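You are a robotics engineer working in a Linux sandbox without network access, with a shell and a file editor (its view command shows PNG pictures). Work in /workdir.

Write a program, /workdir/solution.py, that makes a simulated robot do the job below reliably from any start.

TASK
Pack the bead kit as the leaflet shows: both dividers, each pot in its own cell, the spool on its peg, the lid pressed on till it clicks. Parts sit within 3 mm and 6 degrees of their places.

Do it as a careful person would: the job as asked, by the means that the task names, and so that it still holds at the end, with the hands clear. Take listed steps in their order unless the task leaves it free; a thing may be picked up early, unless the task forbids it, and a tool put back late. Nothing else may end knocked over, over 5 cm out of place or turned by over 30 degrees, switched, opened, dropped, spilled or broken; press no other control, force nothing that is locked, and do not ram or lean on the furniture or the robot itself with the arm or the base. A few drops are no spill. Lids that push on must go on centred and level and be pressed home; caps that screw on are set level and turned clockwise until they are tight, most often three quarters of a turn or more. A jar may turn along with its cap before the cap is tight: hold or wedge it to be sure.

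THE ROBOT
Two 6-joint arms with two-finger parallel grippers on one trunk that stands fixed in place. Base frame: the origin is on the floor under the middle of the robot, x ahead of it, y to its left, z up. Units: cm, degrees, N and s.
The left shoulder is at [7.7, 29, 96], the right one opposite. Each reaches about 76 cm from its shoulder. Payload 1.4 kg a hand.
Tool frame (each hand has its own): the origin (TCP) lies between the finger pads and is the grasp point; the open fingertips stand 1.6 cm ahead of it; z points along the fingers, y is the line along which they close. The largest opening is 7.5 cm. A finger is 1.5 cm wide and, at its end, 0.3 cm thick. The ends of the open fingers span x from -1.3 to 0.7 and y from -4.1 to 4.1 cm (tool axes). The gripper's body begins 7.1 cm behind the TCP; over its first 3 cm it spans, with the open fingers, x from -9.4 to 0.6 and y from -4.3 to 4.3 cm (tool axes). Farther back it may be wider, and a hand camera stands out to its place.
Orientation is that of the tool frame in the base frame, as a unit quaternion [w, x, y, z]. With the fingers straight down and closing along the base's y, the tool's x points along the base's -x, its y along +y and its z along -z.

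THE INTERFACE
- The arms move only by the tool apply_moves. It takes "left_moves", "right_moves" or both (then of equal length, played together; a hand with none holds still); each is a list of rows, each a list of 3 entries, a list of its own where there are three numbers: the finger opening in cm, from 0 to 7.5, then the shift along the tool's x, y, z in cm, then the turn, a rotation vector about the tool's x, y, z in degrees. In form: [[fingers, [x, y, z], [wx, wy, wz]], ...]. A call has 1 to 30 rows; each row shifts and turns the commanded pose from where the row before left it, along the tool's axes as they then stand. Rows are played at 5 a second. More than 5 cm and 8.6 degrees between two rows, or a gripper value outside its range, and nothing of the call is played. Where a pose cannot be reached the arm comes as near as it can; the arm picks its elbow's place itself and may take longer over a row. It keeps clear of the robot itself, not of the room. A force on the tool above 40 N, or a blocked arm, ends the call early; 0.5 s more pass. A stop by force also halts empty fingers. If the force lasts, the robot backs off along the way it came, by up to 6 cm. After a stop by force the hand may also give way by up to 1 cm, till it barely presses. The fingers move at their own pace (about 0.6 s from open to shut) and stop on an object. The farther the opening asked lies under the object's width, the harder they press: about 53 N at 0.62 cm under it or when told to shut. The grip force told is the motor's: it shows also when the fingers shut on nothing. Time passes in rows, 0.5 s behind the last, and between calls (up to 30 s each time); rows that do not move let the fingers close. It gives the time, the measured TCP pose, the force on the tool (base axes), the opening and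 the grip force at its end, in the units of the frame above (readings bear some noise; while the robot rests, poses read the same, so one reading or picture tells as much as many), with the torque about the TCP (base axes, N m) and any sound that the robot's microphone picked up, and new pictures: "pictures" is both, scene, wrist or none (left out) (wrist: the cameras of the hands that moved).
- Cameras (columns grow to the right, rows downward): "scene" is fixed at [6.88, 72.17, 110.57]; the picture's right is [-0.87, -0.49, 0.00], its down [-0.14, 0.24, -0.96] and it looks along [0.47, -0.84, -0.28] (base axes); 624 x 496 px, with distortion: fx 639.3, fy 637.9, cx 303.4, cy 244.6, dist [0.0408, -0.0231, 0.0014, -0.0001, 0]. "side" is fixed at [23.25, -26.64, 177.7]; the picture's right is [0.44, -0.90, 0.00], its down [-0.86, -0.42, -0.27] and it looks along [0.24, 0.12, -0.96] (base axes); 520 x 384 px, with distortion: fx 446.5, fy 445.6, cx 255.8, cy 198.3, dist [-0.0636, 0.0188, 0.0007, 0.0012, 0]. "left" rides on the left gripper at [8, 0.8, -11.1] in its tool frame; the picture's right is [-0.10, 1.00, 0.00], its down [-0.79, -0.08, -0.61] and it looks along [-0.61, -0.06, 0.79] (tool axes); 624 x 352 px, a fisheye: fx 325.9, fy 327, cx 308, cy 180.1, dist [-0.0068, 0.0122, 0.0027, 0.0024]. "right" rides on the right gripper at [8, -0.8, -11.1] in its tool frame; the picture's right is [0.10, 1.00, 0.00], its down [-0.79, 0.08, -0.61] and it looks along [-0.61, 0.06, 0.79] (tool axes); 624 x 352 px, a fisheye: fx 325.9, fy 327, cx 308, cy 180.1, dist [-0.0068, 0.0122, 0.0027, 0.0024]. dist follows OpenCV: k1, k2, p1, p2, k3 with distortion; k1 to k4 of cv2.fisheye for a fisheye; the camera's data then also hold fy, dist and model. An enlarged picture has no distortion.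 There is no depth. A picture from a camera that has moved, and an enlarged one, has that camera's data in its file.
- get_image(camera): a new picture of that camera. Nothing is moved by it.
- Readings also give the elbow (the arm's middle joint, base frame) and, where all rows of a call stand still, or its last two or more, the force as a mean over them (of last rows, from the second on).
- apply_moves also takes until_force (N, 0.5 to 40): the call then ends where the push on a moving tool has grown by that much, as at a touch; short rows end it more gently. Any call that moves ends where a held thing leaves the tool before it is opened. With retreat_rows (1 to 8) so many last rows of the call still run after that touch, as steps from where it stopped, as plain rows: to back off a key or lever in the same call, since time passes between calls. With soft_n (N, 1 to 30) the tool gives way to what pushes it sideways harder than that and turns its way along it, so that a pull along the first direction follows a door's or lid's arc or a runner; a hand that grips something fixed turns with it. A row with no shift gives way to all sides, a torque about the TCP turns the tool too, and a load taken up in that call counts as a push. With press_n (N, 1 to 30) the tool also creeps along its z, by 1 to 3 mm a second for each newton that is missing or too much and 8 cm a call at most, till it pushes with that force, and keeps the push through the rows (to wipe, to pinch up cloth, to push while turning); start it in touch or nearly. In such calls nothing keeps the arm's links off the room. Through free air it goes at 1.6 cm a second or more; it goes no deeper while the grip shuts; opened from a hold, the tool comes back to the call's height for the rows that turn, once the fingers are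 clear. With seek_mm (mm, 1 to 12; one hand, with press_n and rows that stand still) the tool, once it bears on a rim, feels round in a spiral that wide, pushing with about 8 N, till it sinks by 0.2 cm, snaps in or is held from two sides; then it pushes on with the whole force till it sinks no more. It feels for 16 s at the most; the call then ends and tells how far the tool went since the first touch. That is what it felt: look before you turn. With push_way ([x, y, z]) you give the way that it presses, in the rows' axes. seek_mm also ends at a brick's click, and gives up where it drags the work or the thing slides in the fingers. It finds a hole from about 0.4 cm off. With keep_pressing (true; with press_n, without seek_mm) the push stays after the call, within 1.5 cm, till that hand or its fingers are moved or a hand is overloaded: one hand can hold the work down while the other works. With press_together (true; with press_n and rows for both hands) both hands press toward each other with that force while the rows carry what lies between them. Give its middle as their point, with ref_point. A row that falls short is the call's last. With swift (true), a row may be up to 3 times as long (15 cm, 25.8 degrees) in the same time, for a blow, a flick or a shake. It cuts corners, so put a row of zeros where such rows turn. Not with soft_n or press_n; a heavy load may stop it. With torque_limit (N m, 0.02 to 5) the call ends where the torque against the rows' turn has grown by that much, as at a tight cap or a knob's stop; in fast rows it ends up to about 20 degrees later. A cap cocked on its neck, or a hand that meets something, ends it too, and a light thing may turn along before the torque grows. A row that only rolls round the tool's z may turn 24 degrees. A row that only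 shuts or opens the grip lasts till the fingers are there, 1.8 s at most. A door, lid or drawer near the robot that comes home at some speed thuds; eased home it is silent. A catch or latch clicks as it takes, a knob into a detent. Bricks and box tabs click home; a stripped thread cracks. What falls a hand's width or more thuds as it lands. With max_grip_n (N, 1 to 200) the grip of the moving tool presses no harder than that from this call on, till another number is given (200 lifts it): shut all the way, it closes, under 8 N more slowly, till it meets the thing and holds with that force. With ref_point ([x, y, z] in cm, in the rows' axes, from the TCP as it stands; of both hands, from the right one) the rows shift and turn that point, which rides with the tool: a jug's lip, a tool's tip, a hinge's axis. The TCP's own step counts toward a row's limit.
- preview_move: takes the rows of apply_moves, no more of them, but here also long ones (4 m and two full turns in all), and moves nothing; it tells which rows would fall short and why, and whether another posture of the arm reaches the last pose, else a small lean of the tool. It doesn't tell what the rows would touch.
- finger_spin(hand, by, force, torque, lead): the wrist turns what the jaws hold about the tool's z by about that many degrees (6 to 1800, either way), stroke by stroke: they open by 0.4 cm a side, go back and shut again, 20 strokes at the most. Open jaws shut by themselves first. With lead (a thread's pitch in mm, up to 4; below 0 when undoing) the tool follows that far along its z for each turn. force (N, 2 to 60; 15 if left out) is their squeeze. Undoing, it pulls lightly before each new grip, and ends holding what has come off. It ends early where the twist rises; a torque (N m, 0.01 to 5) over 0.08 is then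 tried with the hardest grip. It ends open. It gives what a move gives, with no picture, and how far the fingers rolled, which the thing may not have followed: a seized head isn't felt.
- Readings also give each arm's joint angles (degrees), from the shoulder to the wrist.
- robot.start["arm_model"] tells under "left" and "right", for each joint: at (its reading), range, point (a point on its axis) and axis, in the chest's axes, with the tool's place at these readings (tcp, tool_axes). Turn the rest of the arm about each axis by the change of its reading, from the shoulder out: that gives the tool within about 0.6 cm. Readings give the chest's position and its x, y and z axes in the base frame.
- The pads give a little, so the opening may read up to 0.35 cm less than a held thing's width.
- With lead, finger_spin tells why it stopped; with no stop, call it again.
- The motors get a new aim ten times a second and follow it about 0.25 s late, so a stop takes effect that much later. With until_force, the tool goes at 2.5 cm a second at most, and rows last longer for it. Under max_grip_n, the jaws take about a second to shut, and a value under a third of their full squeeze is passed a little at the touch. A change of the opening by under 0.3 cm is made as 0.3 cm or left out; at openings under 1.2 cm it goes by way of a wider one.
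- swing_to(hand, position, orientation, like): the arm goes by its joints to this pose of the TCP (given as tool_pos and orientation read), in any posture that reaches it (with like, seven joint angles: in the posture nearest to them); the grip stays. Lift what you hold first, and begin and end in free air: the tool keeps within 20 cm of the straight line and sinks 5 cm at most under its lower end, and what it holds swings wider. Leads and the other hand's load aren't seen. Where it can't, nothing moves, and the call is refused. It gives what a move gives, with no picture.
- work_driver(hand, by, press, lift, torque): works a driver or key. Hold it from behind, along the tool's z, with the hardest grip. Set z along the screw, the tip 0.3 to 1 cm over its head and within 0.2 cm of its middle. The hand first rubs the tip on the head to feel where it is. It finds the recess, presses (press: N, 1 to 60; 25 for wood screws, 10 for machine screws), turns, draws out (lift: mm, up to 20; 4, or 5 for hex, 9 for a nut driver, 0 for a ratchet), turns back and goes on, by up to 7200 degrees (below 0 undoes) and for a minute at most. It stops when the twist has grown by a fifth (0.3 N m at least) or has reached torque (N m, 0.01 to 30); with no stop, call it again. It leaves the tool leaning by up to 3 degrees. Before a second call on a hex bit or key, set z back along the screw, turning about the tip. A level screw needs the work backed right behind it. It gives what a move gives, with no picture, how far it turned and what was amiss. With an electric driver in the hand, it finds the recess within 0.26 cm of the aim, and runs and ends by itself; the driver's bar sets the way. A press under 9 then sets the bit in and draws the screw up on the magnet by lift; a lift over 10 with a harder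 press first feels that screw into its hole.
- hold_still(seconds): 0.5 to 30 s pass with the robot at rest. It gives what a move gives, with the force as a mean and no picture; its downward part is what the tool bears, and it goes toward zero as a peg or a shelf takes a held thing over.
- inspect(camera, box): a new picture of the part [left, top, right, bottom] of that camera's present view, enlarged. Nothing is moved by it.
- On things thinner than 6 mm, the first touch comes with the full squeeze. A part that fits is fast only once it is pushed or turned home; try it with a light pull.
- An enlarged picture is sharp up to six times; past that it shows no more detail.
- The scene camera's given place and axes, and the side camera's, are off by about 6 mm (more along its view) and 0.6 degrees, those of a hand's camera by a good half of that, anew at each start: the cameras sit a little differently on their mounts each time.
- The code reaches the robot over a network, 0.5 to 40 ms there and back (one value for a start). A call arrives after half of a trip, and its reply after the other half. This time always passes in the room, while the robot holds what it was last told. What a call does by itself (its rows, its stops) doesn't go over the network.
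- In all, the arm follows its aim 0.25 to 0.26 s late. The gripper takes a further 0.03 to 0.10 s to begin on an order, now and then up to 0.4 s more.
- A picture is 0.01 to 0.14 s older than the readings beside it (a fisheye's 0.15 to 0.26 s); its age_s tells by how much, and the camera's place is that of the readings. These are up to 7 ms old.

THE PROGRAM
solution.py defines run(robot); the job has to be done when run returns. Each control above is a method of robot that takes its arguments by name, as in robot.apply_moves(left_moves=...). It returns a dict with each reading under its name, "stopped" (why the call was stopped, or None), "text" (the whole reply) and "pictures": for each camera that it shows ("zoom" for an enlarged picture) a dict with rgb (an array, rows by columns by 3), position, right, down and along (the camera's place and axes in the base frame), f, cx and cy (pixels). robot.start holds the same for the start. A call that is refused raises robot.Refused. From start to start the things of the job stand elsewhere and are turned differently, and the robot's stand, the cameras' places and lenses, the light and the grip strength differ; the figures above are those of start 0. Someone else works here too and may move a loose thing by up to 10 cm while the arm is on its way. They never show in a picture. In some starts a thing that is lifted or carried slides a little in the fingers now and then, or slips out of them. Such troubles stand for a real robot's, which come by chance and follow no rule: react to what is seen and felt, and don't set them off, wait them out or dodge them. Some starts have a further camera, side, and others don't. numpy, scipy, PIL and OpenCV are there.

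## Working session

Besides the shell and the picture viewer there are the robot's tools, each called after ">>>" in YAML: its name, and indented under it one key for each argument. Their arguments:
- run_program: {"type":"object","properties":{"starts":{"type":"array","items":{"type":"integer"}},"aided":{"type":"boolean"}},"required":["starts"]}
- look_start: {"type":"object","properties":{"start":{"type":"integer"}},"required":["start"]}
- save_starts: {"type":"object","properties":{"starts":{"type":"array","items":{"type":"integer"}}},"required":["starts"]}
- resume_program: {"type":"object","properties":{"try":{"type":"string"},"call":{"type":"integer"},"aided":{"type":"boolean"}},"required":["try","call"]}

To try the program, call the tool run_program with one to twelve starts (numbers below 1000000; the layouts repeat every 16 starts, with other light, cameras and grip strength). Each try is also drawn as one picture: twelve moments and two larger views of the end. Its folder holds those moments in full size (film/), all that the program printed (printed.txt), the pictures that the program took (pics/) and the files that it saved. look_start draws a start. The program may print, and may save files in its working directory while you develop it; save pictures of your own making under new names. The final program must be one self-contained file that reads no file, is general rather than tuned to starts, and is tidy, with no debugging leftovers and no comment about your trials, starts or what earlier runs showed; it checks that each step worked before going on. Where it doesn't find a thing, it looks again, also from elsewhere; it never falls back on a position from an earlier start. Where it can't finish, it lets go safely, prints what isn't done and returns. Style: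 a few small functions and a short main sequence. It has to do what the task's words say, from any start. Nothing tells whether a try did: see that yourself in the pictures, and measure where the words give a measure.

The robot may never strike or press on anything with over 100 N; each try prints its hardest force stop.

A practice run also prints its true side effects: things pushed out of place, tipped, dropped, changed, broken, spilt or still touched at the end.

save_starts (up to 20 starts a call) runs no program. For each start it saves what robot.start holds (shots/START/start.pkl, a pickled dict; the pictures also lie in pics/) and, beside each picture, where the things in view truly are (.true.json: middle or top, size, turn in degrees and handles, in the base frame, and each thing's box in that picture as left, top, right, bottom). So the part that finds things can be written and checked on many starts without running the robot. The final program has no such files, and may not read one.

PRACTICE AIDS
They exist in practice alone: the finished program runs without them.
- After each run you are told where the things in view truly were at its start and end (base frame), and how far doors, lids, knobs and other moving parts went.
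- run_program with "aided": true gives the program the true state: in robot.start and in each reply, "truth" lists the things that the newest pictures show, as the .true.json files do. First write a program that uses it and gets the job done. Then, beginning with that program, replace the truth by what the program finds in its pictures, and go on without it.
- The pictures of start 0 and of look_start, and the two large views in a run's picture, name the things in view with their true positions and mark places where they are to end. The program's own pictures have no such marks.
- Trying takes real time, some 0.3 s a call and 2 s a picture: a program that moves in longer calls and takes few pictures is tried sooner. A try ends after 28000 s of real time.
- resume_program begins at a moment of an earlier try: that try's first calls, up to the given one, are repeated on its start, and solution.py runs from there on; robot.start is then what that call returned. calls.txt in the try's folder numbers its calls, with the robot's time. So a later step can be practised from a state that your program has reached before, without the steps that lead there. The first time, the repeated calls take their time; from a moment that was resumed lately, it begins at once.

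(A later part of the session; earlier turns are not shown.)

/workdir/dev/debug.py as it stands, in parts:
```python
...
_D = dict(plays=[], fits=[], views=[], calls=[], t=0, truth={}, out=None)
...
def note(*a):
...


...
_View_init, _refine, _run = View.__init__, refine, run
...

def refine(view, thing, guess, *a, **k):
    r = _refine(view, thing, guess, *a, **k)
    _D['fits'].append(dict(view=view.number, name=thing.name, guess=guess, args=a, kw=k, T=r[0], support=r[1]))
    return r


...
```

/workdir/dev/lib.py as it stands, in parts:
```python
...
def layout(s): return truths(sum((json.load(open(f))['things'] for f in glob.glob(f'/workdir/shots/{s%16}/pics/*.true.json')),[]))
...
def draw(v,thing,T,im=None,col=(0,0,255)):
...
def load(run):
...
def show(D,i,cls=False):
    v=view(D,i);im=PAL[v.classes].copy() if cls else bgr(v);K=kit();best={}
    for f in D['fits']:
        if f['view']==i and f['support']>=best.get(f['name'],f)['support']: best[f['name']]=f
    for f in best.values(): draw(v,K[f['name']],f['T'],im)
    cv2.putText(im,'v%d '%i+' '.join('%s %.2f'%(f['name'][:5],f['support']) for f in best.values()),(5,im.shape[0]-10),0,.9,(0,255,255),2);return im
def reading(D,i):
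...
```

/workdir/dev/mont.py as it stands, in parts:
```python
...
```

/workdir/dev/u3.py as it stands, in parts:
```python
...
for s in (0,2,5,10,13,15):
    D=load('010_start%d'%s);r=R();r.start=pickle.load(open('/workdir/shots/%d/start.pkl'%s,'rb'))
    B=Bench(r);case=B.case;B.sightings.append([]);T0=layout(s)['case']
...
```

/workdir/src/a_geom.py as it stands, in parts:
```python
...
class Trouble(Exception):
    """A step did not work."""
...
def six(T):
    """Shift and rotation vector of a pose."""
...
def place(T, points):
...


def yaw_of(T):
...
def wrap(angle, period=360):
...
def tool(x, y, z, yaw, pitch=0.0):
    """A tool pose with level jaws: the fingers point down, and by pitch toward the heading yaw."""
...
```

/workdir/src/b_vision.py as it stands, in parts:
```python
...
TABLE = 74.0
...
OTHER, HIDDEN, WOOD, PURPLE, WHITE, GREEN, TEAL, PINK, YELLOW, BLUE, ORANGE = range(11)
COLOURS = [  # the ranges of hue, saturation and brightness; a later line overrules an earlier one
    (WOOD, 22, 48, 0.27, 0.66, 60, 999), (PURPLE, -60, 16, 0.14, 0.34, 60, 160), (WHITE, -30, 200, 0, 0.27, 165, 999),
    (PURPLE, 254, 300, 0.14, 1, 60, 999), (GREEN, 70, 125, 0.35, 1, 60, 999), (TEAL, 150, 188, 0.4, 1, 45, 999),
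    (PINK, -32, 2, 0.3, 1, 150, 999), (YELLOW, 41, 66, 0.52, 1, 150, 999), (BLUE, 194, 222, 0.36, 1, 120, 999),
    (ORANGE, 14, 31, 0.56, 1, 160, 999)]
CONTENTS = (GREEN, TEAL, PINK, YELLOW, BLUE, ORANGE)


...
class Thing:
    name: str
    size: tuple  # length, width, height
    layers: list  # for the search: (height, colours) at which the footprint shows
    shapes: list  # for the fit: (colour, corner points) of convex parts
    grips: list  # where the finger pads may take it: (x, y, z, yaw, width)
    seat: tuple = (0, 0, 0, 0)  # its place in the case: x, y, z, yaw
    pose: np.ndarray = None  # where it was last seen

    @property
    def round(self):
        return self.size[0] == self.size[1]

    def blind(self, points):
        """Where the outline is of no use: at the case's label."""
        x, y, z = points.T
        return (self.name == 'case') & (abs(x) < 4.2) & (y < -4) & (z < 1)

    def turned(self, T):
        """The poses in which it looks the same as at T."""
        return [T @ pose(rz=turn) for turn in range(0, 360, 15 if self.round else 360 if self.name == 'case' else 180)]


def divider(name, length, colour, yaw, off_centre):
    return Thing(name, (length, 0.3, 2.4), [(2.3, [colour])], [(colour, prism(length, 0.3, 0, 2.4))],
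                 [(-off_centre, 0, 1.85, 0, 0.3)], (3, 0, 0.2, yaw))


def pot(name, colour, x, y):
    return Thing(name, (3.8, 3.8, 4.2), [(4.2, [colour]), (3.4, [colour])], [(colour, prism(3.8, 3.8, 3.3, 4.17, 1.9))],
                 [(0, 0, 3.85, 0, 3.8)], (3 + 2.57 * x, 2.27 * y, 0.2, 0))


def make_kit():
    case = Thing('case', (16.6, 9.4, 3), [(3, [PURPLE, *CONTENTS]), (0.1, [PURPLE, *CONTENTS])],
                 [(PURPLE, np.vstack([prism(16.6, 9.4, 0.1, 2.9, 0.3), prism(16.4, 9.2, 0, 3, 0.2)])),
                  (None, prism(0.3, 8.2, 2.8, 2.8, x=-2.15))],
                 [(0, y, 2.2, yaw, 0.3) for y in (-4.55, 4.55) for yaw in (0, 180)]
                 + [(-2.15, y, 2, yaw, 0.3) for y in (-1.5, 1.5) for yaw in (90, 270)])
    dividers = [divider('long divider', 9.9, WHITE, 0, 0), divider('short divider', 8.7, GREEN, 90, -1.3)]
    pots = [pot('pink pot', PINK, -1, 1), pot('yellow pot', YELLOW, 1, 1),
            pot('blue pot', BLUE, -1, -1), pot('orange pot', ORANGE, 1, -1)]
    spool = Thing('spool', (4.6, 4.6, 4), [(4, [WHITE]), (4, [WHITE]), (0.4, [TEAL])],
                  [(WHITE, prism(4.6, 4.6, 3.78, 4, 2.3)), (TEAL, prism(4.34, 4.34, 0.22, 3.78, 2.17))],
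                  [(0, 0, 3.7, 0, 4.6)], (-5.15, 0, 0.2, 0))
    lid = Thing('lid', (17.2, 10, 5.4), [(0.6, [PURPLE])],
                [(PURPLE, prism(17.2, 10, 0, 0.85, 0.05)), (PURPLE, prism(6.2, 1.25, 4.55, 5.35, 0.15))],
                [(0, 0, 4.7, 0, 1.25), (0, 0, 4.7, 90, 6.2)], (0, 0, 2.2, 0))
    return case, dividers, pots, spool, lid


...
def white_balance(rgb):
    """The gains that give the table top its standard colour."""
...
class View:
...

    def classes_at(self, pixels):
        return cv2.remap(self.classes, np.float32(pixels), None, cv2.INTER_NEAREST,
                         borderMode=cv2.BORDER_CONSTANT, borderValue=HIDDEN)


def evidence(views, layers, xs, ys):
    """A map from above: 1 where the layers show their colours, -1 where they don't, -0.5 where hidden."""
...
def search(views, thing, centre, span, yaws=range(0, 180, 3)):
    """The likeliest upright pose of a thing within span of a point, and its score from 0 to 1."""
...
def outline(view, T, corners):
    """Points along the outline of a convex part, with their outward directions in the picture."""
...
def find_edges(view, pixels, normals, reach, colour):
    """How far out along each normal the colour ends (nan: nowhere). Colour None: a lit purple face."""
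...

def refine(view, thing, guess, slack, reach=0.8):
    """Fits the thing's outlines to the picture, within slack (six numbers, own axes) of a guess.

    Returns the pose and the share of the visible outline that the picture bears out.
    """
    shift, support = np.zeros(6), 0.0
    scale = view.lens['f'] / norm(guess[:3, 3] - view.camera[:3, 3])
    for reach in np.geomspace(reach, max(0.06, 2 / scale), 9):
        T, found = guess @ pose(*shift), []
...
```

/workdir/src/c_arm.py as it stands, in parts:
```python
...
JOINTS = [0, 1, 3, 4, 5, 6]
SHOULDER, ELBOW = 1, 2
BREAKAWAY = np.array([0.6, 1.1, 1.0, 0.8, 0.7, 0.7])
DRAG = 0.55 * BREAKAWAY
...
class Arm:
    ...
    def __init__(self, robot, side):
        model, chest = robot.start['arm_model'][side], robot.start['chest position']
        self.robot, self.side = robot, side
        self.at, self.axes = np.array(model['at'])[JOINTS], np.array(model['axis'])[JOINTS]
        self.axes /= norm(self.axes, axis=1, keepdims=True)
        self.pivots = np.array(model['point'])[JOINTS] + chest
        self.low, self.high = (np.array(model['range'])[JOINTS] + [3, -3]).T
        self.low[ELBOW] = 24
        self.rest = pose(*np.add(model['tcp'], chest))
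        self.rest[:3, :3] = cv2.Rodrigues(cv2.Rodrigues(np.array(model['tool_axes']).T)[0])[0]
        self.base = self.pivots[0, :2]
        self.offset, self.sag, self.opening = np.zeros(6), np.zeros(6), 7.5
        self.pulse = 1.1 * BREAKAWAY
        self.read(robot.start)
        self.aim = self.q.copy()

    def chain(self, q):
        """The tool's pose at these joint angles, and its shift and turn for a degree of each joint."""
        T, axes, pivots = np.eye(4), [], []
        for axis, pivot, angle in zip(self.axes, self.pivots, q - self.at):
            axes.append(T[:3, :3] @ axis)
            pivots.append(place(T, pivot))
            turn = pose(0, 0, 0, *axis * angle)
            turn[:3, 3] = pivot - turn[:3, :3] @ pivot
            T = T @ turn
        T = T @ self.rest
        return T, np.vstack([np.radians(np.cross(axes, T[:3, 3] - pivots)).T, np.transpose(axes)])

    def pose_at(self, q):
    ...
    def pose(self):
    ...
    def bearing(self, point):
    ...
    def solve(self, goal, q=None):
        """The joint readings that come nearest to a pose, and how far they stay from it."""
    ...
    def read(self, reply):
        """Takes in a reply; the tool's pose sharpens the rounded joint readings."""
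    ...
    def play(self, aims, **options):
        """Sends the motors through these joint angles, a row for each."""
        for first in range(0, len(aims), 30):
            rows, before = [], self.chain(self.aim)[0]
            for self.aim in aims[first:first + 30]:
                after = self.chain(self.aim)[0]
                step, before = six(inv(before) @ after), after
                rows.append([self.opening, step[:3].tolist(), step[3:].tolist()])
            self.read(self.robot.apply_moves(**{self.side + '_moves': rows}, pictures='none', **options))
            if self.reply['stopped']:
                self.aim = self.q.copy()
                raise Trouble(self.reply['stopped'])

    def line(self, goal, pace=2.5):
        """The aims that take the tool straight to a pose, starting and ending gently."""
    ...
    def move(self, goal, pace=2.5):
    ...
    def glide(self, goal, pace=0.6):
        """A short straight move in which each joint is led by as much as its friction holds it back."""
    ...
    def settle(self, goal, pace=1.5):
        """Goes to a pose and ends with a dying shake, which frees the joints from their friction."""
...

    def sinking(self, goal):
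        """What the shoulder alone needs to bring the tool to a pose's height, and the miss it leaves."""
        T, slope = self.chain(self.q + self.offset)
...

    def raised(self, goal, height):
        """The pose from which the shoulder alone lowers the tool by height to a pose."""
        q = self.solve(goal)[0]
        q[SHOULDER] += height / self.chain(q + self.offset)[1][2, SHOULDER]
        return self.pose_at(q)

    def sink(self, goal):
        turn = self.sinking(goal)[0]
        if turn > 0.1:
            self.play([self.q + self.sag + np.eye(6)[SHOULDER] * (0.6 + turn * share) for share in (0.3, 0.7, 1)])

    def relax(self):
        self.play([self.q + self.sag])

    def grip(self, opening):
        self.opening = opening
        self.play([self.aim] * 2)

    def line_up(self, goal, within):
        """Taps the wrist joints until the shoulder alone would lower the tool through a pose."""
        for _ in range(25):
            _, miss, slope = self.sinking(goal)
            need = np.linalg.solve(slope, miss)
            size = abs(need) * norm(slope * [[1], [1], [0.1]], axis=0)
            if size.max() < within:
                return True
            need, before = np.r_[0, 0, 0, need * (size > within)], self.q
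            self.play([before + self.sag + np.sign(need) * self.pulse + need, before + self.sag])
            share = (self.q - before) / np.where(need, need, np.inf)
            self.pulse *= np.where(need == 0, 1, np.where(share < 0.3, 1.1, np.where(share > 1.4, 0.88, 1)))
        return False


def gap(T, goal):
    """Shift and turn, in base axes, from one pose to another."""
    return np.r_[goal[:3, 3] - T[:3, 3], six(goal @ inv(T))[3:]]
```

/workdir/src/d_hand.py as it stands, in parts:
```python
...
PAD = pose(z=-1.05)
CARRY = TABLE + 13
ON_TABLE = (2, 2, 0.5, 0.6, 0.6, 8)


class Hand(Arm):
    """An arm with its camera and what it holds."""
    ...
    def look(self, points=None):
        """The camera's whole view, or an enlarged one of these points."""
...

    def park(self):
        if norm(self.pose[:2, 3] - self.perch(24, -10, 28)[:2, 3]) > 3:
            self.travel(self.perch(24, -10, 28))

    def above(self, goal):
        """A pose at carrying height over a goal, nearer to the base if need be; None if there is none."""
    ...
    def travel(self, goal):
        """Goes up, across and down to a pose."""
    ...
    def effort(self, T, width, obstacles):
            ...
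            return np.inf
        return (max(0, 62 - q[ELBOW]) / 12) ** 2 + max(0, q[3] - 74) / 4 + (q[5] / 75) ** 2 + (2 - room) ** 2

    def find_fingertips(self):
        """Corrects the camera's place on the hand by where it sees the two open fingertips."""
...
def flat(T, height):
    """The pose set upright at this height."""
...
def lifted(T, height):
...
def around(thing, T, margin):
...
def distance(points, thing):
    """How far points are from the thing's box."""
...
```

```bash
cd /workdir && cp -r src dev/src_old && python3 - <<'E'
import re
p='src/b_vision.py';s=open(p).read()
s=s[:s.index('def refine(')]+'''def edges_near(view, thing, T, reach):
    """Points of the thing's outline, their outward directions, the edges that the picture has near them,
    and how many points are in plain view."""
    found = []
    for colour, corners in thing.shapes:
        if colour is not None or reach < 0.3:
            points, normals = outline(view, T, corners)
            pixels = view.pixels(place(T, points))
            out = find_edges(view, pixels, normals, reach * view.scale(T), colour)
            plain = (view.classes_at(pixels[:, None] + normals[:, None] * [[-2], [4]]) != HIDDEN).all(axis=1)
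            found.append((points, normals, pixels + normals * out[:, None], plain))
    points, normals, edges, plain = map(np.concatenate, zip(*found))
    useful = ~thing.blind(points)
    good = useful & np.isfinite(edges[:, 0])
    return points[good], normals[good], edges[good], np.sum(useful & plain | good)


def refine(views, thing, guess, slack, reach=0.8):
    """Fits the thing's outlines to the pictures, within slack (six numbers, own axes) of a guess.

    Returns the pose and the share of the visible outline that the pictures bear out.
    """
    def misses(shift):
        T = guess @ pose(*shift)
        return np.concatenate([((view.pixels(place(T, points)) - edges) * normals).sum(axis=1) / view.scale(guess)
                               for view, (points, normals, edges, _) in zip(views, found)]) / (reach / 3)

    shift = np.zeros(6)
    for reach in np.geomspace(reach, max(0.06, 2 / views[0].scale(guess)), 9):
        found = [edges_near(view, thing, guess @ pose(*shift), reach) for view in views]
        if len(misses(shift)) < 12:
            return guess, 0.0
        for _ in range(3):
            miss = misses(shift)
            slope = np.transpose([(misses(shift + step) - miss) / 0.01 for step in 0.01 * np.eye(6)])
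            weighted = slope.T * 100 * len(views) / len(miss) / (1 + miss ** 2)
            shift = shift - np.linalg.solve(weighted @ slope + np.diag(1 / np.square(slack)),
                                            weighted @ miss + shift / np.square(slack))
    return guess @ pose(*shift), np.sum(abs(misses(shift)) < 2) / max(40, sum(count for *_, count in found))
'''
s=s.replace('''    def classes_at(self''','''    def scale(self, T):
        """Pixels to a centimetre at a pose."""
        return self.lens['f'] / norm(T[:3, 3] - self.camera[:3, 3])

    def classes_at(self''')
s=s[:s.index('COLOURS = [')]+'''COLOURS = [  # the ranges of hue, saturation and brightness; a later line overrules an earlier one
    (WOOD, 22, 48, 0.27, 0.66, 60, 999), (PURPLE, -60, 16, 0.14, 0.34, 75, 160), (WHITE, -45, 200, 0, 0.27, 165, 999),
    (WHITE, -45, 120, 0, 0.16, 105, 999), (PURPLE, 254, 300, 0.14, 1, 60, 999), (GREEN, 70, 142, 0.25, 1, 60, 999),
    (TEAL, 150, 188, 0.4, 1, 45, 999), (PINK, -32, 2, 0.3, 1, 150, 999), (PINK, -28, -4, 0.52, 1, 65, 999),
    (YELLOW, 41, 66, 0.52, 1, 150, 999), (YELLOW, 43, 66, 0.62, 1, 70, 999), (BLUE, 194, 222, 0.36, 1, 120, 999),
    (BLUE, 194, 222, 0.55, 1, 65, 999), (ORANGE, 14, 31, 0.56, 1, 160, 999), (ORANGE, 14, 31, 0.68, 1, 70, 999)]
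'''+s[s.index('CONTENTS = '):]
open(p,'w').write(s)

p='src/c_arm.py';s=open(p).read()
s=s.replace('''SHOULDER, ELBOW = 1, 2
''','''SHOULDER, ELBOW, WRIST = 1, 2, slice(3, 6)
''')
s=s.replace('''        self.pulse = 1.1 * BREAKAWAY
''','''        self.tap = np.full(3, 0.85)
''')
s=s.replace('''    def chain(self, q):
        """The tool's pose at these joint angles, and its shift and turn for a degree of each joint."""''','''    def chain(self, q, tip=np.eye(4)):
        """The pose of the tool, or of a tip on it, at these joint angles, and its shift and turn for a degree of each."""''')
s=s.replace("        T = T @ self.rest\n","        T = T @ self.rest @ tip\n")
s=s.replace('''        """Sends the motors through these joint angles, a row for each."""
''','''        """Sends the motors through these joint angles, a row for each. A joint left alone keeps its old reading."""
        old, alone = self.q, np.all(np.equal(aims, self.aim), axis=0)
''')
s=s.replace('''                raise Trouble(self.reply['stopped'])
''','''                raise Trouble(self.reply['stopped'])
        self.q = np.where(alone & (abs(self.q - old) < 0.3), old, self.q)
''')
s=s[:s.index('    def sinking(')]+'''    def raised(self, goal, height):
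        """The pose from which the shoulder alone lowers the tool by height to a pose."""
        q = self.solve(goal)[0]
        q[SHOULDER] += height / self.chain(q + self.offset)[1][2, SHOULDER]
        return self.pose_at(q)

    def sink(self, depth):
        """Lowers the tool by the shoulder alone, while friction locks the other joints."""
        turn, aims = -depth / self.chain(self.q + self.offset)[1][2, SHOULDER], np.tile(self.aim, (6, 1))
        aims[:, SHOULDER] = (self.q + self.sag + DRAG)[SHOULDER] + turn * np.array([0.25, 0.5, 0.75, 1, 1, 1])
        self.play(list(aims))

    def relax(self):
        self.play([self.q + self.sag])

    def grip(self, opening):
        self.opening = opening
        self.play([self.aim] * 2)

    def wrist_miss(self, goal, tip):
        """The turns of the wrist joints after which the shoulder alone would take the tip to a place and heading."""
        q, joints, parts = self.q.copy(), [1, 3, 4, 5], [0, 1, 2, 5]
        for _ in range(3):
            T, slope = self.chain(q + self.offset, tip)
            q[joints] += np.linalg.solve(slope[parts][:, joints], gap(T, goal)[parts])
        return (q - self.q)[WRIST]

    def tap_wrist(self, turns, within):
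        """Turns the wrist joints by small angles, in taps that just overcome their friction."""
        goal = self.q[WRIST] + turns
        for _ in range(10):
            before, rest, tap = self.q[WRIST], self.aim.copy(), np.zeros(6)
            need = (goal - before) * (abs(goal - before) > within)
            if not need.any():
                return
            rest[WRIST] = np.where(need, before + self.sag[WRIST], rest[WRIST])
            tap[WRIST] = np.sign(need) * self.tap + need
            self.play([rest + tap, rest, rest])
            share = (self.q[WRIST] - before) / np.where(need, need, np.inf)
            self.tap = np.clip(self.tap + 0.08 * (need != 0) * ((share < 0.3) - 1.0 * (share > 1.4)), 0.4, 1.5)


'''+s[s.index('def gap('):]
open(p,'w').write(s)

p='src/d_hand.py';s=open(p).read()
s=s.replace('''    def park(self):
        if norm(self.pose[:2, 3] - self.perch(24, -10, 28)[:2, 3]) > 3:
            self.travel(self.perch(24, -10, 28))
''','''    def park(self, point=(42, 0)):
        """Goes out of the other hand's way, to where the camera watches a point."""
        x, y, z = self.perch(24, 0, 28)[:3, 3]
        goal = tool(x, y, z, np.degrees(np.arctan2(point[1] - y, point[0] - x)), 25)
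        if norm(gap(self.pose, goal) / [3, 3, 3, 15, 15, 15]) > 1:
            self.travel(goal)
''')
s=s.replace("max(0, 62 - q[ELBOW])","max(0, 68 - q[ELBOW])").replace("ON_TABLE = (2, 2, 0.5, 0.6, 0.6, 8)\n","")
open(p,'w').write(s)
E
cat > src/e_job.py <<'E'


# ---------------------------------------------------------------- knowing where things are

class Bench:
    """The two hands and what is known of the things on the table."""

    def __init__(self, robot):
        self.hands = [Hand(robot, 'left'), Hand(robot, 'right')]
        self.case, self.dividers, self.pots, self.spool, self.lid = make_kit()
        self.rack = Thing('rack', (16, 10, 1.2), [], [], [])
        self.loose = [self.lid, self.spool, *self.pots, *self.dividers[::-1]]
        self.packed = []
        self.table, self.front = TABLE, None
        self.sightings = []  # for each place of the case: (hand, joint readings, its pose seen from the tool)

    def other(self, hand):
        return self.hands[hand is self.hands[0]]

    def use(self, hand):
        self.other(hand).park()
        return hand

    def level(self, thing):
        return self.table + 0.6 * (thing in self.dividers)

    def obstacles(self, thing):
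        for other in self.packed:
            other.pose = self.case.pose @ other.seat
        return [other for other in (*self.loose, *self.packed, self.case, self.rack) if other is not thing]

    def overview(self, hand):
        self.use(hand).opening = 0
        views = []
        for perch in (hand.perch(34, 40, 30, 5), hand.perch(24, -10, 28)):
            hand.travel(perch)
            views.append(hand.look())
        return views

    def survey(self):
        """Finds the loose things and the table's front edge from above."""
        views = [view for hand in self.hands for view in self.overview(hand)]
        long, short = self.dividers
        for thing in self.loose:
            if thing is long:
                where = short.pose[:3, 3], (7, 1.5), yaw_of(short.pose) + np.arange(-6, 7, 3)
            else:
                where = ((50, -9, self.table), (28, 39)) if thing.round else ((50, 15, self.level(thing)), (28, 35))
            thing.pose, score = search(views, thing, *where)
            note(thing.name, six(thing.pose), score)
        xs = np.arange(15, 50, 0.5)
        wood = evidence(views, [(self.table, [WOOD])], xs, np.arange(-25, 25, 0.5))
        self.front = xs[np.argmax(np.median(wood, axis=0) > 0)]
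        if self.rack.pose is None:
            self.rack.pose = pose(*(long.pose + short.pose)[:2, 3] / 2, self.table, rz=yaw_of(short.pose))
        note('front', self.front)

    def calibrate(self):
        """Works out each arm's joint offsets from how its camera sees the case in several postures."""
        case = self.case
        self.sightings.append([])
        for hand in self.hands:
            self.use(hand).opening = 0
            for turn, height, pitch in ((0, 28, 5), (55, 22, -5), (-55, 21, 20)):
                hand.travel(viewpoint(hand, case.pose[:3, 3], turn, height, pitch))
                guess = case.pose
                if len(self.sightings) == 1:
                    guess = search([hand.look()], case, guess[:3, 3], 8, yaw_of(guess) + np.arange(-15, 16, 3))[0]
                view = hand.look(around(case, guess, 2))
                seen, support = max((refine([view], case, guess @ pose(rz=half), (2, 2, 3, 6, 6, 8), 2) for half in (0, 180)),
                                    key=lambda fit: fit[1])
                note('calibrate', hand.side, six(seen), support)
                if support > 0.75:
                    self.sightings[-1].append((hand, hand.q, inv(hand.pose) @ seen))
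                    self.solve_offsets()

    def solve_offsets(self):
        def misses(x):
            for k, hand in enumerate(self.hands):
                hand.offset = x[6 * k:6 * k + 6]
            found = [x[:12] / 2.5, x[12:13] / 0.7]
            for sightings, (dx, dy, turn) in zip(self.sightings, x[13:].reshape(-1, 3)):
                for number, (hand, q, seen) in enumerate(sightings):
                    T = hand.pose_at(q) @ seen
                    if number == 0:
                        self.case.pose = flat(T, TABLE + x[12]) @ pose(dx, dy, rz=turn)
                    found.append(gap(T, self.case.pose) / [0.12, 0.12, 0.12, 0.3, 0.3, 0.2])
            return np.concatenate(found)

        start = np.r_[self.hands[0].offset, self.hands[1].offset, self.table - TABLE, np.zeros(3 * len(self.sightings))]
        x = least_squares(misses, start, loss='soft_l1', f_scale=2, max_nfev=15).x
        m = misses(x)
        self.table = TABLE + x[12]
        if len(self.sightings[-1]) == 6: note('offsets', x[:13], 'rms', np.sqrt(np.mean(m[13:] ** 2)), 'max', abs(m[13:]).max())

    def sight(self, hand, thing, span=2.5):
        """Measures a thing near its last place; True if it is there."""
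        view = hand.look(around(thing, thing.pose, span) if span < 5 else None)
        yaws = yaw_of(thing.pose) + np.arange(-3 * span, 3 * span + 1, 1.5)
        guess, score = search([view], thing, (*thing.pose[:2, 3], self.level(thing)), span, yaws)
        if thing.round:
            guess = guess @ pose(rz=yaw_of(thing.pose))
        seen, support = refine([view], thing, guess, (2, 2, 0.05 if thing in self.dividers else 0.2, 0.3, 0.3, 8))
        note('sight', thing.name, six(seen), 'moved', gap(thing.pose, seen)[:3], 'score', score, 'support', support)
        if support > 0.5:
            thing.pose = seen
        return support > 0.5

    def observe(self, hand, thing):
        """Measures the case, and a thing in or over it, with both cameras. Gives the thing's pose in the case."""
        case, views = self.case, []
        guess = hand.pose @ hand.hold if hand.held else case.pose @ thing.seat
        points = np.vstack([around(case, case.pose, 0.8), around(thing, guess, 0.8)])
        for eye, slack in ((hand, (1, 1, 0.15, 0.3, 0.3, 4)), (self.other(hand), (1.5, 1.5, 1, 0.5, 0.5, 1))):
            view = eye.look(points)
            seen, support = refine([view], case, flat(case.pose, self.table), slack, 1.2)
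            note('  case', eye.side, gap(case.pose, seen), 'support', support)
            if support < 0.4:
                raise Trouble('the case is not where it was')
            if eye is hand:
                case.pose = seen
            view.camera = case.pose @ inv(seen) @ view.camera
            views.append(view)
        slack = (0.5, 0.2, 0.4, 1.5, 8, 1.5) if hand.held else (0.5, 0.5, 0.2, 2, 2, 2)
        seen, support = refine(views, thing, guess, slack, 0.7)
        note('SEEN', thing.name, six(inv(case.pose @ thing.seat) @ seen), 'change', six(inv(guess) @ seen), 'support', support)
        if support > 0.4 and hand.held:
            hand.hold = inv(hand.pose) @ seen
        return inv(case.pose) @ seen


def viewpoint(hand, target, turn, height, pitch):
    """A pose from which the hand's camera sees a point from about this side, height and slant."""
    for share in (1, 0.6, 0.3, 0):
        for slant in range(pitch, 45, 5):
            away = height / np.cos(np.radians(25 + slant))
            T = (pose(*target) @ tool(0, 0, 0, hand.bearing(target) + share * turn, slant)
                 @ pose(0.42 * away - 8, 0, 11.1 - 0.91 * away))
            if hand.effort(T, 0, []) < 4:
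                return T
    raise Trouble('the case is out of reach')


# ---------------------------------------------------------------- moving things

def stretch(bench, point):
    """How far the two arms have to stretch to work at a point."""
    left, right = (norm(hand.base - point) for hand in bench.hands)
    return (max(0, left - 43) / 3) ** 2 + (max(0, right - 45) / 5) ** 2


def in_the_way(bench, thing, T):
    """What keeps a thing from standing at a pose; the rack stands for the table's edge too."""
    length, width, _ = thing.size
    covered = place(T, [[x, y, 1] for x in np.linspace(-length, length, 9) / 2 for y in np.linspace(-width, width, 5) / 2])
    if covered[:, 0].min() < bench.front + 2:
        return [bench.rack]
    return [other for other in bench.obstacles(thing)
            if (other not in bench.packed or thing is not bench.case) and distance(covered, other).min() < 2.5]


def table_points(bench):
    return [np.array([x, y]) for x in np.arange(bench.front + 4, 56) for y in np.arange(-36, 30)]


def free_spots(bench, thing, cost):
    """Free places on the table for a thing, the cheapest for each of its headings, as (cost, pose) pairs."""
    points, spots = sorted(table_points(bench), key=cost), []
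    for yaw in [0] if thing.round else range(0, 180, 30):
        for point in points:
            T = pose(*point, bench.table, rz=yaw)
            if not in_the_way(bench, thing, T):
                spots += [(cost(point), turned) for turned in thing.turned(T)]
                break
    return spots


def plan(bench, thing, targets, pitches, least=np.inf):
    """The easiest way to take a thing to one of the targets, which are (cost, pose) pairs.

    Gives the hand, the thing's pose now, the target, its pose in the hand and the width held; or None.
    """
    obstacles = [other for other in bench.obstacles(thing) if other in bench.loose or thing.round]
    best = None
    for pitch in pitches:
        for hand in bench.hands:
            for x, y, z, yaw, width in thing.grips:
                grasp, cost, ends = tool(x, y, z, yaw, pitch) @ PAD, pitch / 10 + (width > 6), []
                for options in ([(0, T) for T in thing.turned(thing.pose)], targets):
                    if cost < least:
                        effort, T = min(((extra + hand.effort(T @ grasp, width, obstacles), T) for extra, T in options),
                                        key=lambda option: option[0])
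                        cost, ends = cost + effort, ends + [T]
                if cost < least:
                    best, least = (hand, *ends, inv(grasp), width), cost
    note('plan', thing.name, least, best and (best[0].side, six(best[2])[[0, 1, 5]], 'pitch', round(np.degrees(np.arccos(min(1, -best[3][2, 2]))))))
    return best


def pick_up(bench, thing, way):
    """Takes a thing in the planned way; False if it was not there."""
    hand, thing.pose, _, hold, width = way
    bench.use(hand).opening = min(7.5, width + 3)
    hand.travel(thing.pose @ inv(hold) @ pose(z=-5))
    expected = thing.pose
    if not bench.sight(hand, thing):
        bench.sight(hand, thing, 12) or bench.survey()
        return False
    if norm(gap(expected, thing.pose)[:2]) > 2:
        return False
    grasp = thing.pose @ inv(hold)
    hand.settle(grasp)
    stood = inv(hand.pose) @ thing.pose
    hand.grip(0)
    note('gripped', hand.width, six(inv(hand.pose) @ grasp), 'q', hand.q)
    if abs(hand.width - width) > 0.6:
        hand.grip(min(7.5, width + 3))
        hand.move(grasp @ pose(z=-5))
        return False
    hand.held, hand.hold = thing, pose(six(stood @ inv(hold))[0], 0, six(stood @ inv(hold))[2]) @ hold
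    hand.glide(lifted(hand.pose, 1.5))
    hand.move(lifted(hand.pose, 2.5))
    return True


def let_go(hand):
    thing = hand.held
    thing.pose = hand.pose @ hand.hold
    hand.relax()
    hand.held = None
    hand.grip(min(7.5, hand.width + 1))
    hand.glide(lifted(hand.pose, 2))
    hand.move(lifted(hand.pose, 3.5))


def shift(bench, thing, targets):
    """Sets a thing down at one of the targets on the table."""
    for _ in range(4):
        way = plan(bench, thing, targets, range(0, 61, 10))
        if way is None:
            raise Trouble(f'the {thing.name} is out of reach')
        if pick_up(bench, thing, way):
            hand = way[0]
            view = hand.look(around(thing, hand.pose @ hand.hold, 0.8))
            seen, support = refine([view], thing, hand.pose @ hand.hold, (0.5, 0.3, 0.2, 1.5, 1.5, 2), 0.6)
            note('hold', six(inv(hand.pose @ hand.hold) @ seen), support)
            if support > 0.5:
                hand.hold = inv(hand.pose) @ seen
            goal = way[2] @ inv(hand.hold)
            hand.travel(lifted(goal, 2))
            hand.glide(lifted(goal, 0.5))
            hand.sink(0.15 - gap(hand.pose, goal)[2])
            note('set down', gap(hand.pose, goal))
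            let_go(hand)
            thing.pose = flat(thing.pose, bench.table)
            return
    raise Trouble(f'the {thing.name} could not be picked up')


def fetch(bench, thing):
    """Picks a thing up for packing, by way of the table if it stands far off. Gives the hand and the thing's seat."""
    for _ in range(6):
        way = plan(bench, thing, [(0, T) for T in thing.turned(bench.case.pose @ thing.seat)], (0, 10, 20), 8)
        if way is None:
            shift(bench, thing, free_spots(bench, thing, lambda point: norm(point - bench.case.pose[:2, 3]) / 10
                                           + stretch(bench, point)))
        elif pick_up(bench, thing, way):
            return way[0], inv(bench.case.pose) @ way[2]
    raise Trouble(f'the {thing.name} could not be picked up')


def turn_case(bench, divider):
    """Stands the case within easy reach, with this divider's slots in line with the left arm."""
    case, hand, spots = bench.case, bench.hands[0], []
    slots = case.pose @ divider.seat
    if abs(wrap(yaw_of(slots) - hand.bearing(slots[:2, 3]), 180)) < 4 and stretch(bench, slots[:2, 3]) < 6:
        return
    for point in table_points(bench):
        if stretch(bench, point) < 12:
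            for half in (0, 180):
                T = flat(pose(*point, rz=hand.bearing(point) + half) @ inv(divider.seat), bench.table)
                things = in_the_way(bench, case, T)
                if all(thing.round for thing in things):
                    spots.append((stretch(bench, point) + 2 * len(things), T, things))
    _, T, things = min(spots, key=lambda spot: spot[0])
    note('case to', six(T), 'cost', _, [thing.name for thing in things])
    for thing in things:
        shift(bench, thing, free_spots(bench, thing, lambda point: max(0, 17 - norm(point - T[:2, 3]))
                                       + norm(point - bench.hands[1].base - [34, 0]) / 20))
    shift(bench, case, [(0, T)])


# ---------------------------------------------------------------- the steps

def take_aim(bench, hand, gate, lead, height, within):
    """Brings the held thing to where the shoulder alone lowers its leading point by height to a pose in the case."""
    for _ in range(8):
        bench.observe(hand, hand.held)
        goal, tip = bench.case.pose @ gate, hand.hold @ lead
        miss, away = hand.wrist_miss(goal, tip), gap(hand.pose @ tip, goal)
        note('AIM', miss, 'away', away, 'taps', hand.tap, 'q', hand.q)
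        if abs(miss).max() > 1.3 or abs(away[2] + height) > 0.6 * height or norm(away[3:5]) > 1.5 + 1.4 * height:
            hand.settle(hand.raised(goal @ inv(tip), height))
        elif (abs(miss) > within).any():
            hand.tap_wrist(miss, 0.7 * np.array(within))
        else:
            break
    return -gap(hand.pose @ tip, goal)[2]


def pack_divider(bench, thing):
    turn_case(bench, thing)
    if len(bench.sightings) == 1:
        bench.calibrate()
    hand, seat = fetch(bench, thing)
    lead = pose(-thing.size[0] / 2)
    gate = seat @ lead @ pose(0.12, 0, 2.7, ry=-5)
    for attempt in range(4):
        hand.travel(lifted(bench.case.pose @ gate @ inv(hand.hold @ lead), 2))
        hand.settle(hand.raised(bench.case.pose @ gate @ inv(hand.hold @ lead), 1.0))
        hand.sink(take_aim(bench, hand, gate, lead, 0.8, (0.25, 0.16, 0.3)) + 1.2)
        ends = place(inv(seat) @ bench.observe(hand, thing), [lead[:3, 3], -lead[:3, 3]])
        note('ENDS', ends.ravel(), hand.reply[hand.side + '_contact_force'])
        if abs(ends[:, 1]).max() < 0.15 and ends[:, 2].max() < 2.3:
            break
        hand.glide(lifted(hand.pose, 2))
    for height in (1.3, -0.3):
        hand.glide(lifted(bench.case.pose @ seat @ inv(hand.hold), height))
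        note('down', hand.reply[hand.side + '_contact_force'])
        bench.observe(hand, thing)
    let_go(hand)
    done(bench, hand, thing)


def done(bench, hand, thing):
    note('VERIFY', thing.name, six(inv(thing.seat) @ bench.observe(hand, thing)))
    bench.loose.remove(thing)
    bench.packed.append(thing)


def pack_round(bench, thing):
    hand, seat = fetch(bench, thing)
    gate = seat @ pose(z=2.6)
    hand.travel(lifted(bench.case.pose @ gate @ inv(hand.hold), 2))
    hand.settle(hand.raised(bench.case.pose @ gate @ inv(hand.hold), 1.0))
    hand.sink(take_aim(bench, hand, gate, np.eye(4), 0.9, (0.3, 0.4, 0.8)) + 0.3)
    hand.glide(hand.raised(bench.case.pose @ seat @ inv(hand.hold), 0.35))
    bench.observe(hand, thing)
    goal = bench.case.pose @ seat
    note('low miss', hand.wrist_miss(goal, hand.hold))
    hand.tap_wrist(np.clip(hand.wrist_miss(goal, hand.hold), -1, 1), (0.18, 0.25, 0.6))
    hand.sink(0.05 - gap(hand.pose @ hand.hold, goal)[2])
    note('down', six(inv(goal) @ hand.pose @ hand.hold))
    let_go(hand)
    done(bench, hand, thing)


def close_lid(bench, thing):
    bench.other(bench.hands[0]).look(around(bench.case, bench.case.pose, 2))
    hand, seat = fetch(bench, thing)
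    at = lambda height: lifted(bench.case.pose @ seat @ inv(hand.hold), height)

    def both():
        for eye in (hand, bench.other(hand)):
            eye.look(np.vstack([around(bench.case, bench.case.pose, 0.8), around(thing, hand.pose @ hand.hold, 0.8)]))

    view = hand.look(around(thing, hand.pose @ hand.hold, 0.8))
    seen, support = refine([view], thing, hand.pose @ hand.hold, (0.5, 0.3, 0.2, 1.5, 1.5, 2), 0.6)
    note('hold', six(inv(hand.pose @ hand.hold) @ seen), support)
    hand.hold = inv(hand.pose) @ seen
    hand.travel(at(7))
    both()
    hand.settle(hand.raised(at(0.8), 2.4))
    both()
    hand.tap_wrist(hand.wrist_miss(at(0.8), np.eye(4)), (0.15, 0.15, 0.2))
    hand.sink(-gap(hand.pose, at(0.4))[2])
    note('sunk', six(inv(at(0) @ hand.hold) @ hand.pose @ hand.hold), hand.reply[hand.side + '_contact_force'])
    both()
    start = hand.aim - hand.sag
    for depth in np.arange(0.5, 6, 0.5):
        hand.move(lifted(hand.pose_at(start), -depth))
        note('press', depth, six(inv(at(0) @ hand.hold) @ hand.pose @ hand.hold), hand.reply[hand.side + '_contact_force'])
        if hand.reply[hand.side + '_contact_force'][2] > 30:
            break
    both()
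    let_go(hand)
    both()


def get_ready(robot):
    bench = Bench(robot)
    for hand in bench.hands:
        hand.park()
    found = [search(bench.overview(hand), bench.case, (50, 0, TABLE), (28, 40)) for hand in bench.hands]
    bench.case.pose, score = max(found, key=lambda pair: pair[1])
    note('case', six(bench.case.pose), score)
    for hand in bench.hands:
        bench.use(hand).travel(hand.perch(42, 20, 18))
        hand.gains = white_balance(hand.look().lens['rgb'])
        note('tips', hand.find_fingertips(), six(hand.mount))
    bench.calibrate()
    bench.survey()
    return bench


def run(robot):
    bench = get_ready(robot)
    for thing in bench.dividers:
        pack_divider(bench, thing)
    for thing in (*bench.pots, bench.spool):
        pack_round(bench, thing)
    close_lid(bench, bench.lid)
    for hand in bench.hands:
        hand.park()
E
python3 - <<'E'
p='/workdir/src/b_vision.py';s=open(p).read()
s=s.replace("seat: tuple = (0, 0, 0, 0)  # its place in the case: x, y, z, yaw","seat: np.ndarray = None  # its pose in the case")
s=s.replace("(3, 0, 0.2, yaw))","pose(3, 0, 0.2, rz=yaw))").replace("(3 + 2.57 * x, 2.27 * y, 0.2, 0))","pose(3 + 2.57 * x, 2.27 * y, 0.2))").replace("(-5.15, 0, 0.2, 0))","pose(-5.15, 0, 0.2))").replace("(0, 0, 2.2, 0))","pose(z=2.2))")
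open(p,'w').write(s)
p='/workdir/dev/debug.py';s=open(p).read()
s=s.replace('''def refine(view, thing, guess, *a, **k):
    r = _refine(view, thing, guess, *a, **k)
    _D['fits'].append(dict(view=view.number, name=thing.name, guess=guess, args=a, kw=k, T=r[0], support=r[1]))''','''def refine(views, thing, guess, *a, **k):
    r = _refine(views, thing, guess, *a, **k)
    for view in views:
        _D['fits'].append(dict(view=view.number, views=[v.number for v in views], camera=view.camera, name=thing.name, guess=guess, args=a, kw=k, T=r[0], support=r[1]))''')
open(p,'w').write(s)
p='/workdir/dev/lib.py';s=open(p).read()
s=s.replace("    for f in best.values(): draw(v,K[f['name']],f['T'],im)","    for f in best.values(): v.camera=f.get('camera',v.camera);draw(v,K[f['name']],f['T'],im)")
open(p,'w').write(s)
E
cat > dev/u6.py <<'E'
import lib
from lib import *
class R: pass
lib.note=lambda *a:0
def desc(w):
    if w is None: return 'NONE'
    h,a,b,hold,wd=w;qa=h.solve(a@inv(hold))[0];qb=h.solve(b@inv(hold))[0]
    return '%s p%d e%d/%d r%d/%d'%(h.side[0],round(np.degrees(np.arccos(-hold[2,2]))),qa[2],qb[2],qa[5],qb[5])
def fshift(B,t,targets):
    w=plan(B,t,targets,range(0,61,10));o.append('[%s %s ->%s]'%(t.name[:3],desc(w),six(w[2])[[0,1,5]].round().astype(int).tolist() if w else ''));t.pose=w[2]
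lib.shift=fshift
lib.pick_up=lambda B,t,w:(o.append(t.name[:3]+' '+desc(w)),True)[1]
for s in map(int,sys.argv[1:]):
    r=R();r.start=pickle.load(open('/workdir/shots/%d/start.pkl'%s,'rb'));B=Bench(r);L=layout(s);t0=time.time()
    for t in (B.case,*B.loose): t.pose=L[t.name]
    B.rack.pose=pose(*np.mean([d.pose[:2,3] for d in B.dividers],0),74,rz=90);B.front=B.dividers[0].pose[0,3]-12;o=[]
    for h in B.hands:
        for v in ((0, 28, 5), (55, 22, -5), (-55, 21, 20)): viewpoint(h,B.case.pose[:3,3],*v)
    try:
      for t in (*B.dividers,*B.pots,B.spool,B.lid):
        if t in B.dividers: turn_case(B,t)
        fetch(B,t);B.loose.remove(t);B.packed.append(t)
    except Exception as e: o.append('ERR '+repr(e))
    print(s,'%.0fs'%(time.time()-t0),' | '.join(o),flush=True)
E
cd dev; (python3 u6.py 0 1 2 3 4 5 6 7 > /tmp/a.txt 2>&1 &  python3 u6.py 8 9 10 11 12 13 14 15 > /tmp/b.txt 2>&1; wait); cat /tmp/a.txt /tmp/b.txt | cut -c1-520
```

```text
0 2s [cas r p0 e62/94 r-67/72 ->[42, -4, 137]] | lon l p10 e105/73 r-70/0 | [blu r p30 e75/139 r2/0 ->[40, -30, 0]] | [cas r p0 e68/86 r-12/73 ->[41, -2, 51]] | sho l p10 e88/62 r-70/0 | pin r p20 e52/96 r5/5 | [yel r p40 e59/122 r1/6 ->[34, 5, 45]] | yel l p0 e91/63 r-2/-44 | blu r p0 e102/65 r0/-55 | ora r p0 e74/57 r-5/101 | spo r p0 e64/83 r75/1 | lid l p20 e46/65 r0/-88
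1 2s [cas r p0 e101/72 r36/-4 ->[37, -3, 133]] | lon l p0 e119/72 r-70/0 | [cas r p0 e72/101 r-4/75 ->[37, -4, 46]] | sho l p10 e108/70 r-75/0 | [pin r p40 e71/132 r6/-5 ->[30, 3, 60]] | pin r p0 e78/79 r-5/-1 | yel r p0 e109/65 r5/53 | blu r p20 e67/107 r-1/21 | ora r p0 e62/61 r-48/-48 | spo l p0 e67/62 r12/-60 | lid l p10 e60/72 r-12/3
2 3s [spo r p20 e74/140 r0/0 ->[35, -30, 0]] | [pin r p10 e60/111 r6/-6 ->[41, -25, 15]] | [cas r p30 e38/73 r49/-110 ->[42, 2, 142]] | lon l p0 e106/71 r-73/0 | [yel r p0 e80/73 r-1/2 ->[48, -28, 0]] | [cas l p0 e67/64 r-86/-6 ->[42, 2, -132]] | sho l p10 e92/73 r-77/0 | pin r p10 e111/65 r-6/5 | yel r p0 e73/68 r2/4 | blu r p0 e97/62 r0/-73 | ora r p0 e96/75 r-6/37 | spo r p20 e140/60 r0/-5 | [lid l p40 e76/58 r9/52 ->[41, -15, 0]] | lid r p10 e103/61 r22/-5
3 2s [cas l p10 e78/70 r90/-5 ->[42, 0, 140]] | lon l p0 e106/65 r-73/0 | [cas l p0 e60/68 r-86/-6 ->[42, 3, -131]] | sho l p10 e92/76 r-77/0 | pin r p10 e94/61 r-6/5 | yel r p0 e94/65 r2/4 | blu r p10 e64/63 r2/39 | ora r p0 e83/72 r-4/37 | spo r p20 e136/56 r-5/-5 | [lid l p40 e64/74 r21/-36 ->[41, -14, 180]] | lid r p10 e101/57 r23/-6
4 1s lon l p0 e122/92 r75/-2 | [cas l p0 e79/100 r-8/79 ->[37, 0, -138]] | sho l p0 e107/62 r75/0 | pin r p0 e66/69 r-2/0 | yel l p20 e65/93 r7/3 | blu l p20 e69/108 r-2/-3 | ora r p20 e58/115 r1/-23 | spo r p20 e58/83 r4/1 | lid l p10 e72/83 r-2/-3
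5 3s [cas l p0 e58/55 r-70/86 ->[46, 4, 148]] | lon l p0 e92/60 r78/0 | [cas l p10 e66/93 r-5/83 ->[45, 6, -125]] | sho l p10 e75/70 r82/0 | pin r p20 e92/57 r1/0 | yel r p20 e76/80 r4/-1 | blu r p20 e87/58 r0/34 | [ora l p50 e56/121 r-5/2 ->[39, -6, -45]] | ora r p0 e78/63 r5/-81 | [spo r p40 e74/132 r0/4 ->[40, -7, 30]] | spo l p20 e76/89 r2/4 | [lid l p50 e57/77 r-21/-40 ->[46, -11, 180]] | lid r p20 e96/54 r25/-12
6 4s [cas l p20 e70/91 r14/-5 ->[47, 10, 154]] | lon l p0 e93/68 r-81/0 | [blu r p10 e69/115 r6/0 ->[40, -30, 0]] | [cas l p0 e64/61 r-86/-6 ->[45, 6, -125]] | sho l p10 e76/70 r-84/0 | [pin l p50 e49/153 r5/-4 ->[39, 15, -30]] | pin l p10 e109/64 r-5/-2 | yel r p10 e100/60 r0/-1 | blu r p20 e127/58 r0/34 | ora r p20 e75/82 r2/33 | [spo r p20 e73/108 r-4/4 ->[40, -7, 30]] | spo l p20 e76/89 r2/4 | [lid l p40 e63/65 r-32/-42 ->[46, -11, 180]] | lid r p20 e96/54 r25/-12
7 2s [cas l p30 e70/64 r5/-99 ->[39, -1, 137]] | lon l p0 e119/72 r-70/0 | [cas l p0 e68/74 r-86/-6 ->[40, 3, -132]] | sho l p0 e104/62 r-71/0 | pin l p0 e108/63 r0/-44 | yel r p0 e97/72 r5/-5 | blu r p0 e97/63 r-5/69 | ora r p0 e72/78 r-2/40 | spo r p20 e121/64 r0/-2 | lid l p20 e56/99 r1/-3
8 4s [ora r p20 e67/127 r2/-1 ->[40, -31, 0]] | [cas l p10 e114/70 r-29/5 ->[42, 0, 140]] | lon l p0 e108/65 r77/0 | [cas l p0 e60/77 r-86/-6 ->[41, 5, -130]] | sho l p0 e91/65 r77/0 | pin r p0 e102/60 r-1/-92 | yel r p0 e89/63 r-6/-21 | [blu r p30 e65/89 r0/-2 ->[34, 13, 60]] | blu l p0 e106/80 r1/-3 | ora r p0 e102/69 r-1/38 | [spo r p30 e72/80 r3/-2 ->[35, 15, 60]] | spo l p0 e107/67 r-2/3 | [lid l p30 e60/75 r-4/-10 ->[42, -11, -150]] | lid r p20 e108/76 r-1/-4
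9 4s [ora r p0 e64/102 r-29/0 ->[40, -30, 0]] | [cas l p10 e98/56 r25/-5 ->[42, -4, 136]] | lon l p10 e110/73 r82/0 | [cas l p10 e56/112 r-5/82 ->[40, 10, -124]] | sho l p0 e91/79 r77/0 | [pin r p30 e58/122 r-3/0 ->[35, -2, 45]] | pin l p0 e68/73 r2/-3 | yel l p10 e61/90 r-1/3 | [blu r p50 e74/143 r-3/0 ->[35, -2, 45]] | blu l p0 e68/91 r2/-3 | ora r p0 e102/63 r0/-74 | [spo l p30 e63/112 r-2/3 ->[35, -3, -45]] | spo l p0 e64/80 r3/2 | [lid l p30 e67/80 r4/-43 ->[41, -7, 180]] | lid r p20 e102/58 r33/-6
10 3s [ora r p0 e70/102 r4/0 ->[40, -30, 0]] | [cas l p30 e44/46 r7/98 ->[42, -2, 138]] | lon l p0 e106/58 r-73/0 | [spo r p30 e69/121 r1/-1 ->[47, -31, 0]] | [cas l p10 e64/97 r-5/83 ->[42, 3, -131]] | sho l p10 e92/76 r-77/0 | pin r p10 e63/61 r4/5 | yel r p0 e109/65 r5/4 | blu r p0 e73/61 r8/81 | ora r p0 e102/72 r0/37 | spo r p20 e108/57 r-1/-5 | [lid l p40 e86/63 r3/51 ->[41, -14, 0]] | lid r p10 e101/57 r23/-6
11 2s [cas r p0 e69/78 r-54/-4 ->[37, -5, 131]] | lon l p0 e123/65 r-79/0 | [cas r p0 e112/67 r80/-5 ->[38, -1, -138]] | sho l p10 e110/76 r-83/0 | pin l p0 e94/63 r-2/66 | yel r p0 e71/89 r1/-2 | [blu r p40 e73/124 r0/-4 ->[31, 6, 60]] | blu l p0 e100/71 r0/-3 | ora r p0 e129/93 r1/-37 | spo r p20 e59/83 r-1/0 | lid l p20 e72/94 r-8/-3
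12 3s [pin r p0 e64/102 r-42/0 ->[40, -30, 0]] | [cas r p10 e54/44 r48/-98 ->[42, 0, 140]] | lon l p0 e109/65 r-80/0 | [spo r p30 e67/121 r-5/0 ->[47, -30, 0]] | [cas l p0 e60/77 r-86/-6 ->[41, 5, -130]] | sho l p0 e93/65 r-79/0 | pin r p0 e102/60 r0/-92 | yel r p0 e57/63 r-92/-21 | blu r p0 e103/60 r0/-87 | ora r p0 e68/69 r1/38 | spo r p20 e108/52 r0/-4 | [lid l p30 e64/75 r-4/-10 ->[42, -11, -150]] | lid r p20 e108/76 r-1/-4
13 2s [cas r p0 e76/68 r-44/-3 ->[37, -2, 134]] | lon l p0 e123/75 r-79/0 | [cas r p0 e68/76 r-3/-80 ->[37, 0, -138]] | sho l p0 e108/62 r-78/0 | pin r p0 e124/69 r-3/0 | yel r p0 e85/90 r5/0 | [blu l p30 e60/140 r-1/0 ->[30, 7, -45]] | blu l p0 e105/77 r0/-3 | ora r p0 e107/92 r-3/-35 | spo r p20 e67/83 r4/1 | lid l p10 e64/83 r27/-3
14 3s [cas l p10 e69/55 r28/-90 ->[46, 4, 148]] | lon l p0 e90/60 r-75/0 | [cas l p10 e66/86 r-5/84 ->[46, 3, -128]] | sho l p10 e73/61 r-78/0 | pin r p20 e103/67 r-1/0 | yel r p0 e65/63 r-2/68 | [blu r p40 e62/99 r1/5 ->[39, 11, 45]] | blu l p0 e89/62 r0/-44 | ora r p10 e59/74 r0/32 | [spo l p50 e43/111 r-11/3 ->[40, -10, -45]] | spo l p20 e65/83 r4/5 | [lid l p50 e76/70 r27/-37 ->[46, -14, 180]] | lid r p20 e100/65 r21/-11
15 4s [cas l p10 e68/66 r-12/5 ->[46, 4, 148]] | lon l p0 e93/60 r-81/0 | [cas l p10 e66/93 r-5/83 ->[45, 6, -125]] | sho l p10 e76/70 r-84/0 | [pin l p40 e57/111 r1/2 ->[39, -6, -45]] | pin l p10 e61/64 r2/-2 | yel r p10 e93/60 r0/-1 | blu r p20 e122/58 r-4/34 | [ora r p50 e27/142 r1/5 ->[39, -6, 30]] | ora r p0 e78/63 r5/-81 | [spo r p10 e60/94 r-3/4 ->[40, -7, 30]] | spo l p20 e76/89 r2/4 | [lid l p40 e79/65 r3/-42 ->[46, -11, 180]] | lid r p20 e96/54 r25/-12
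```

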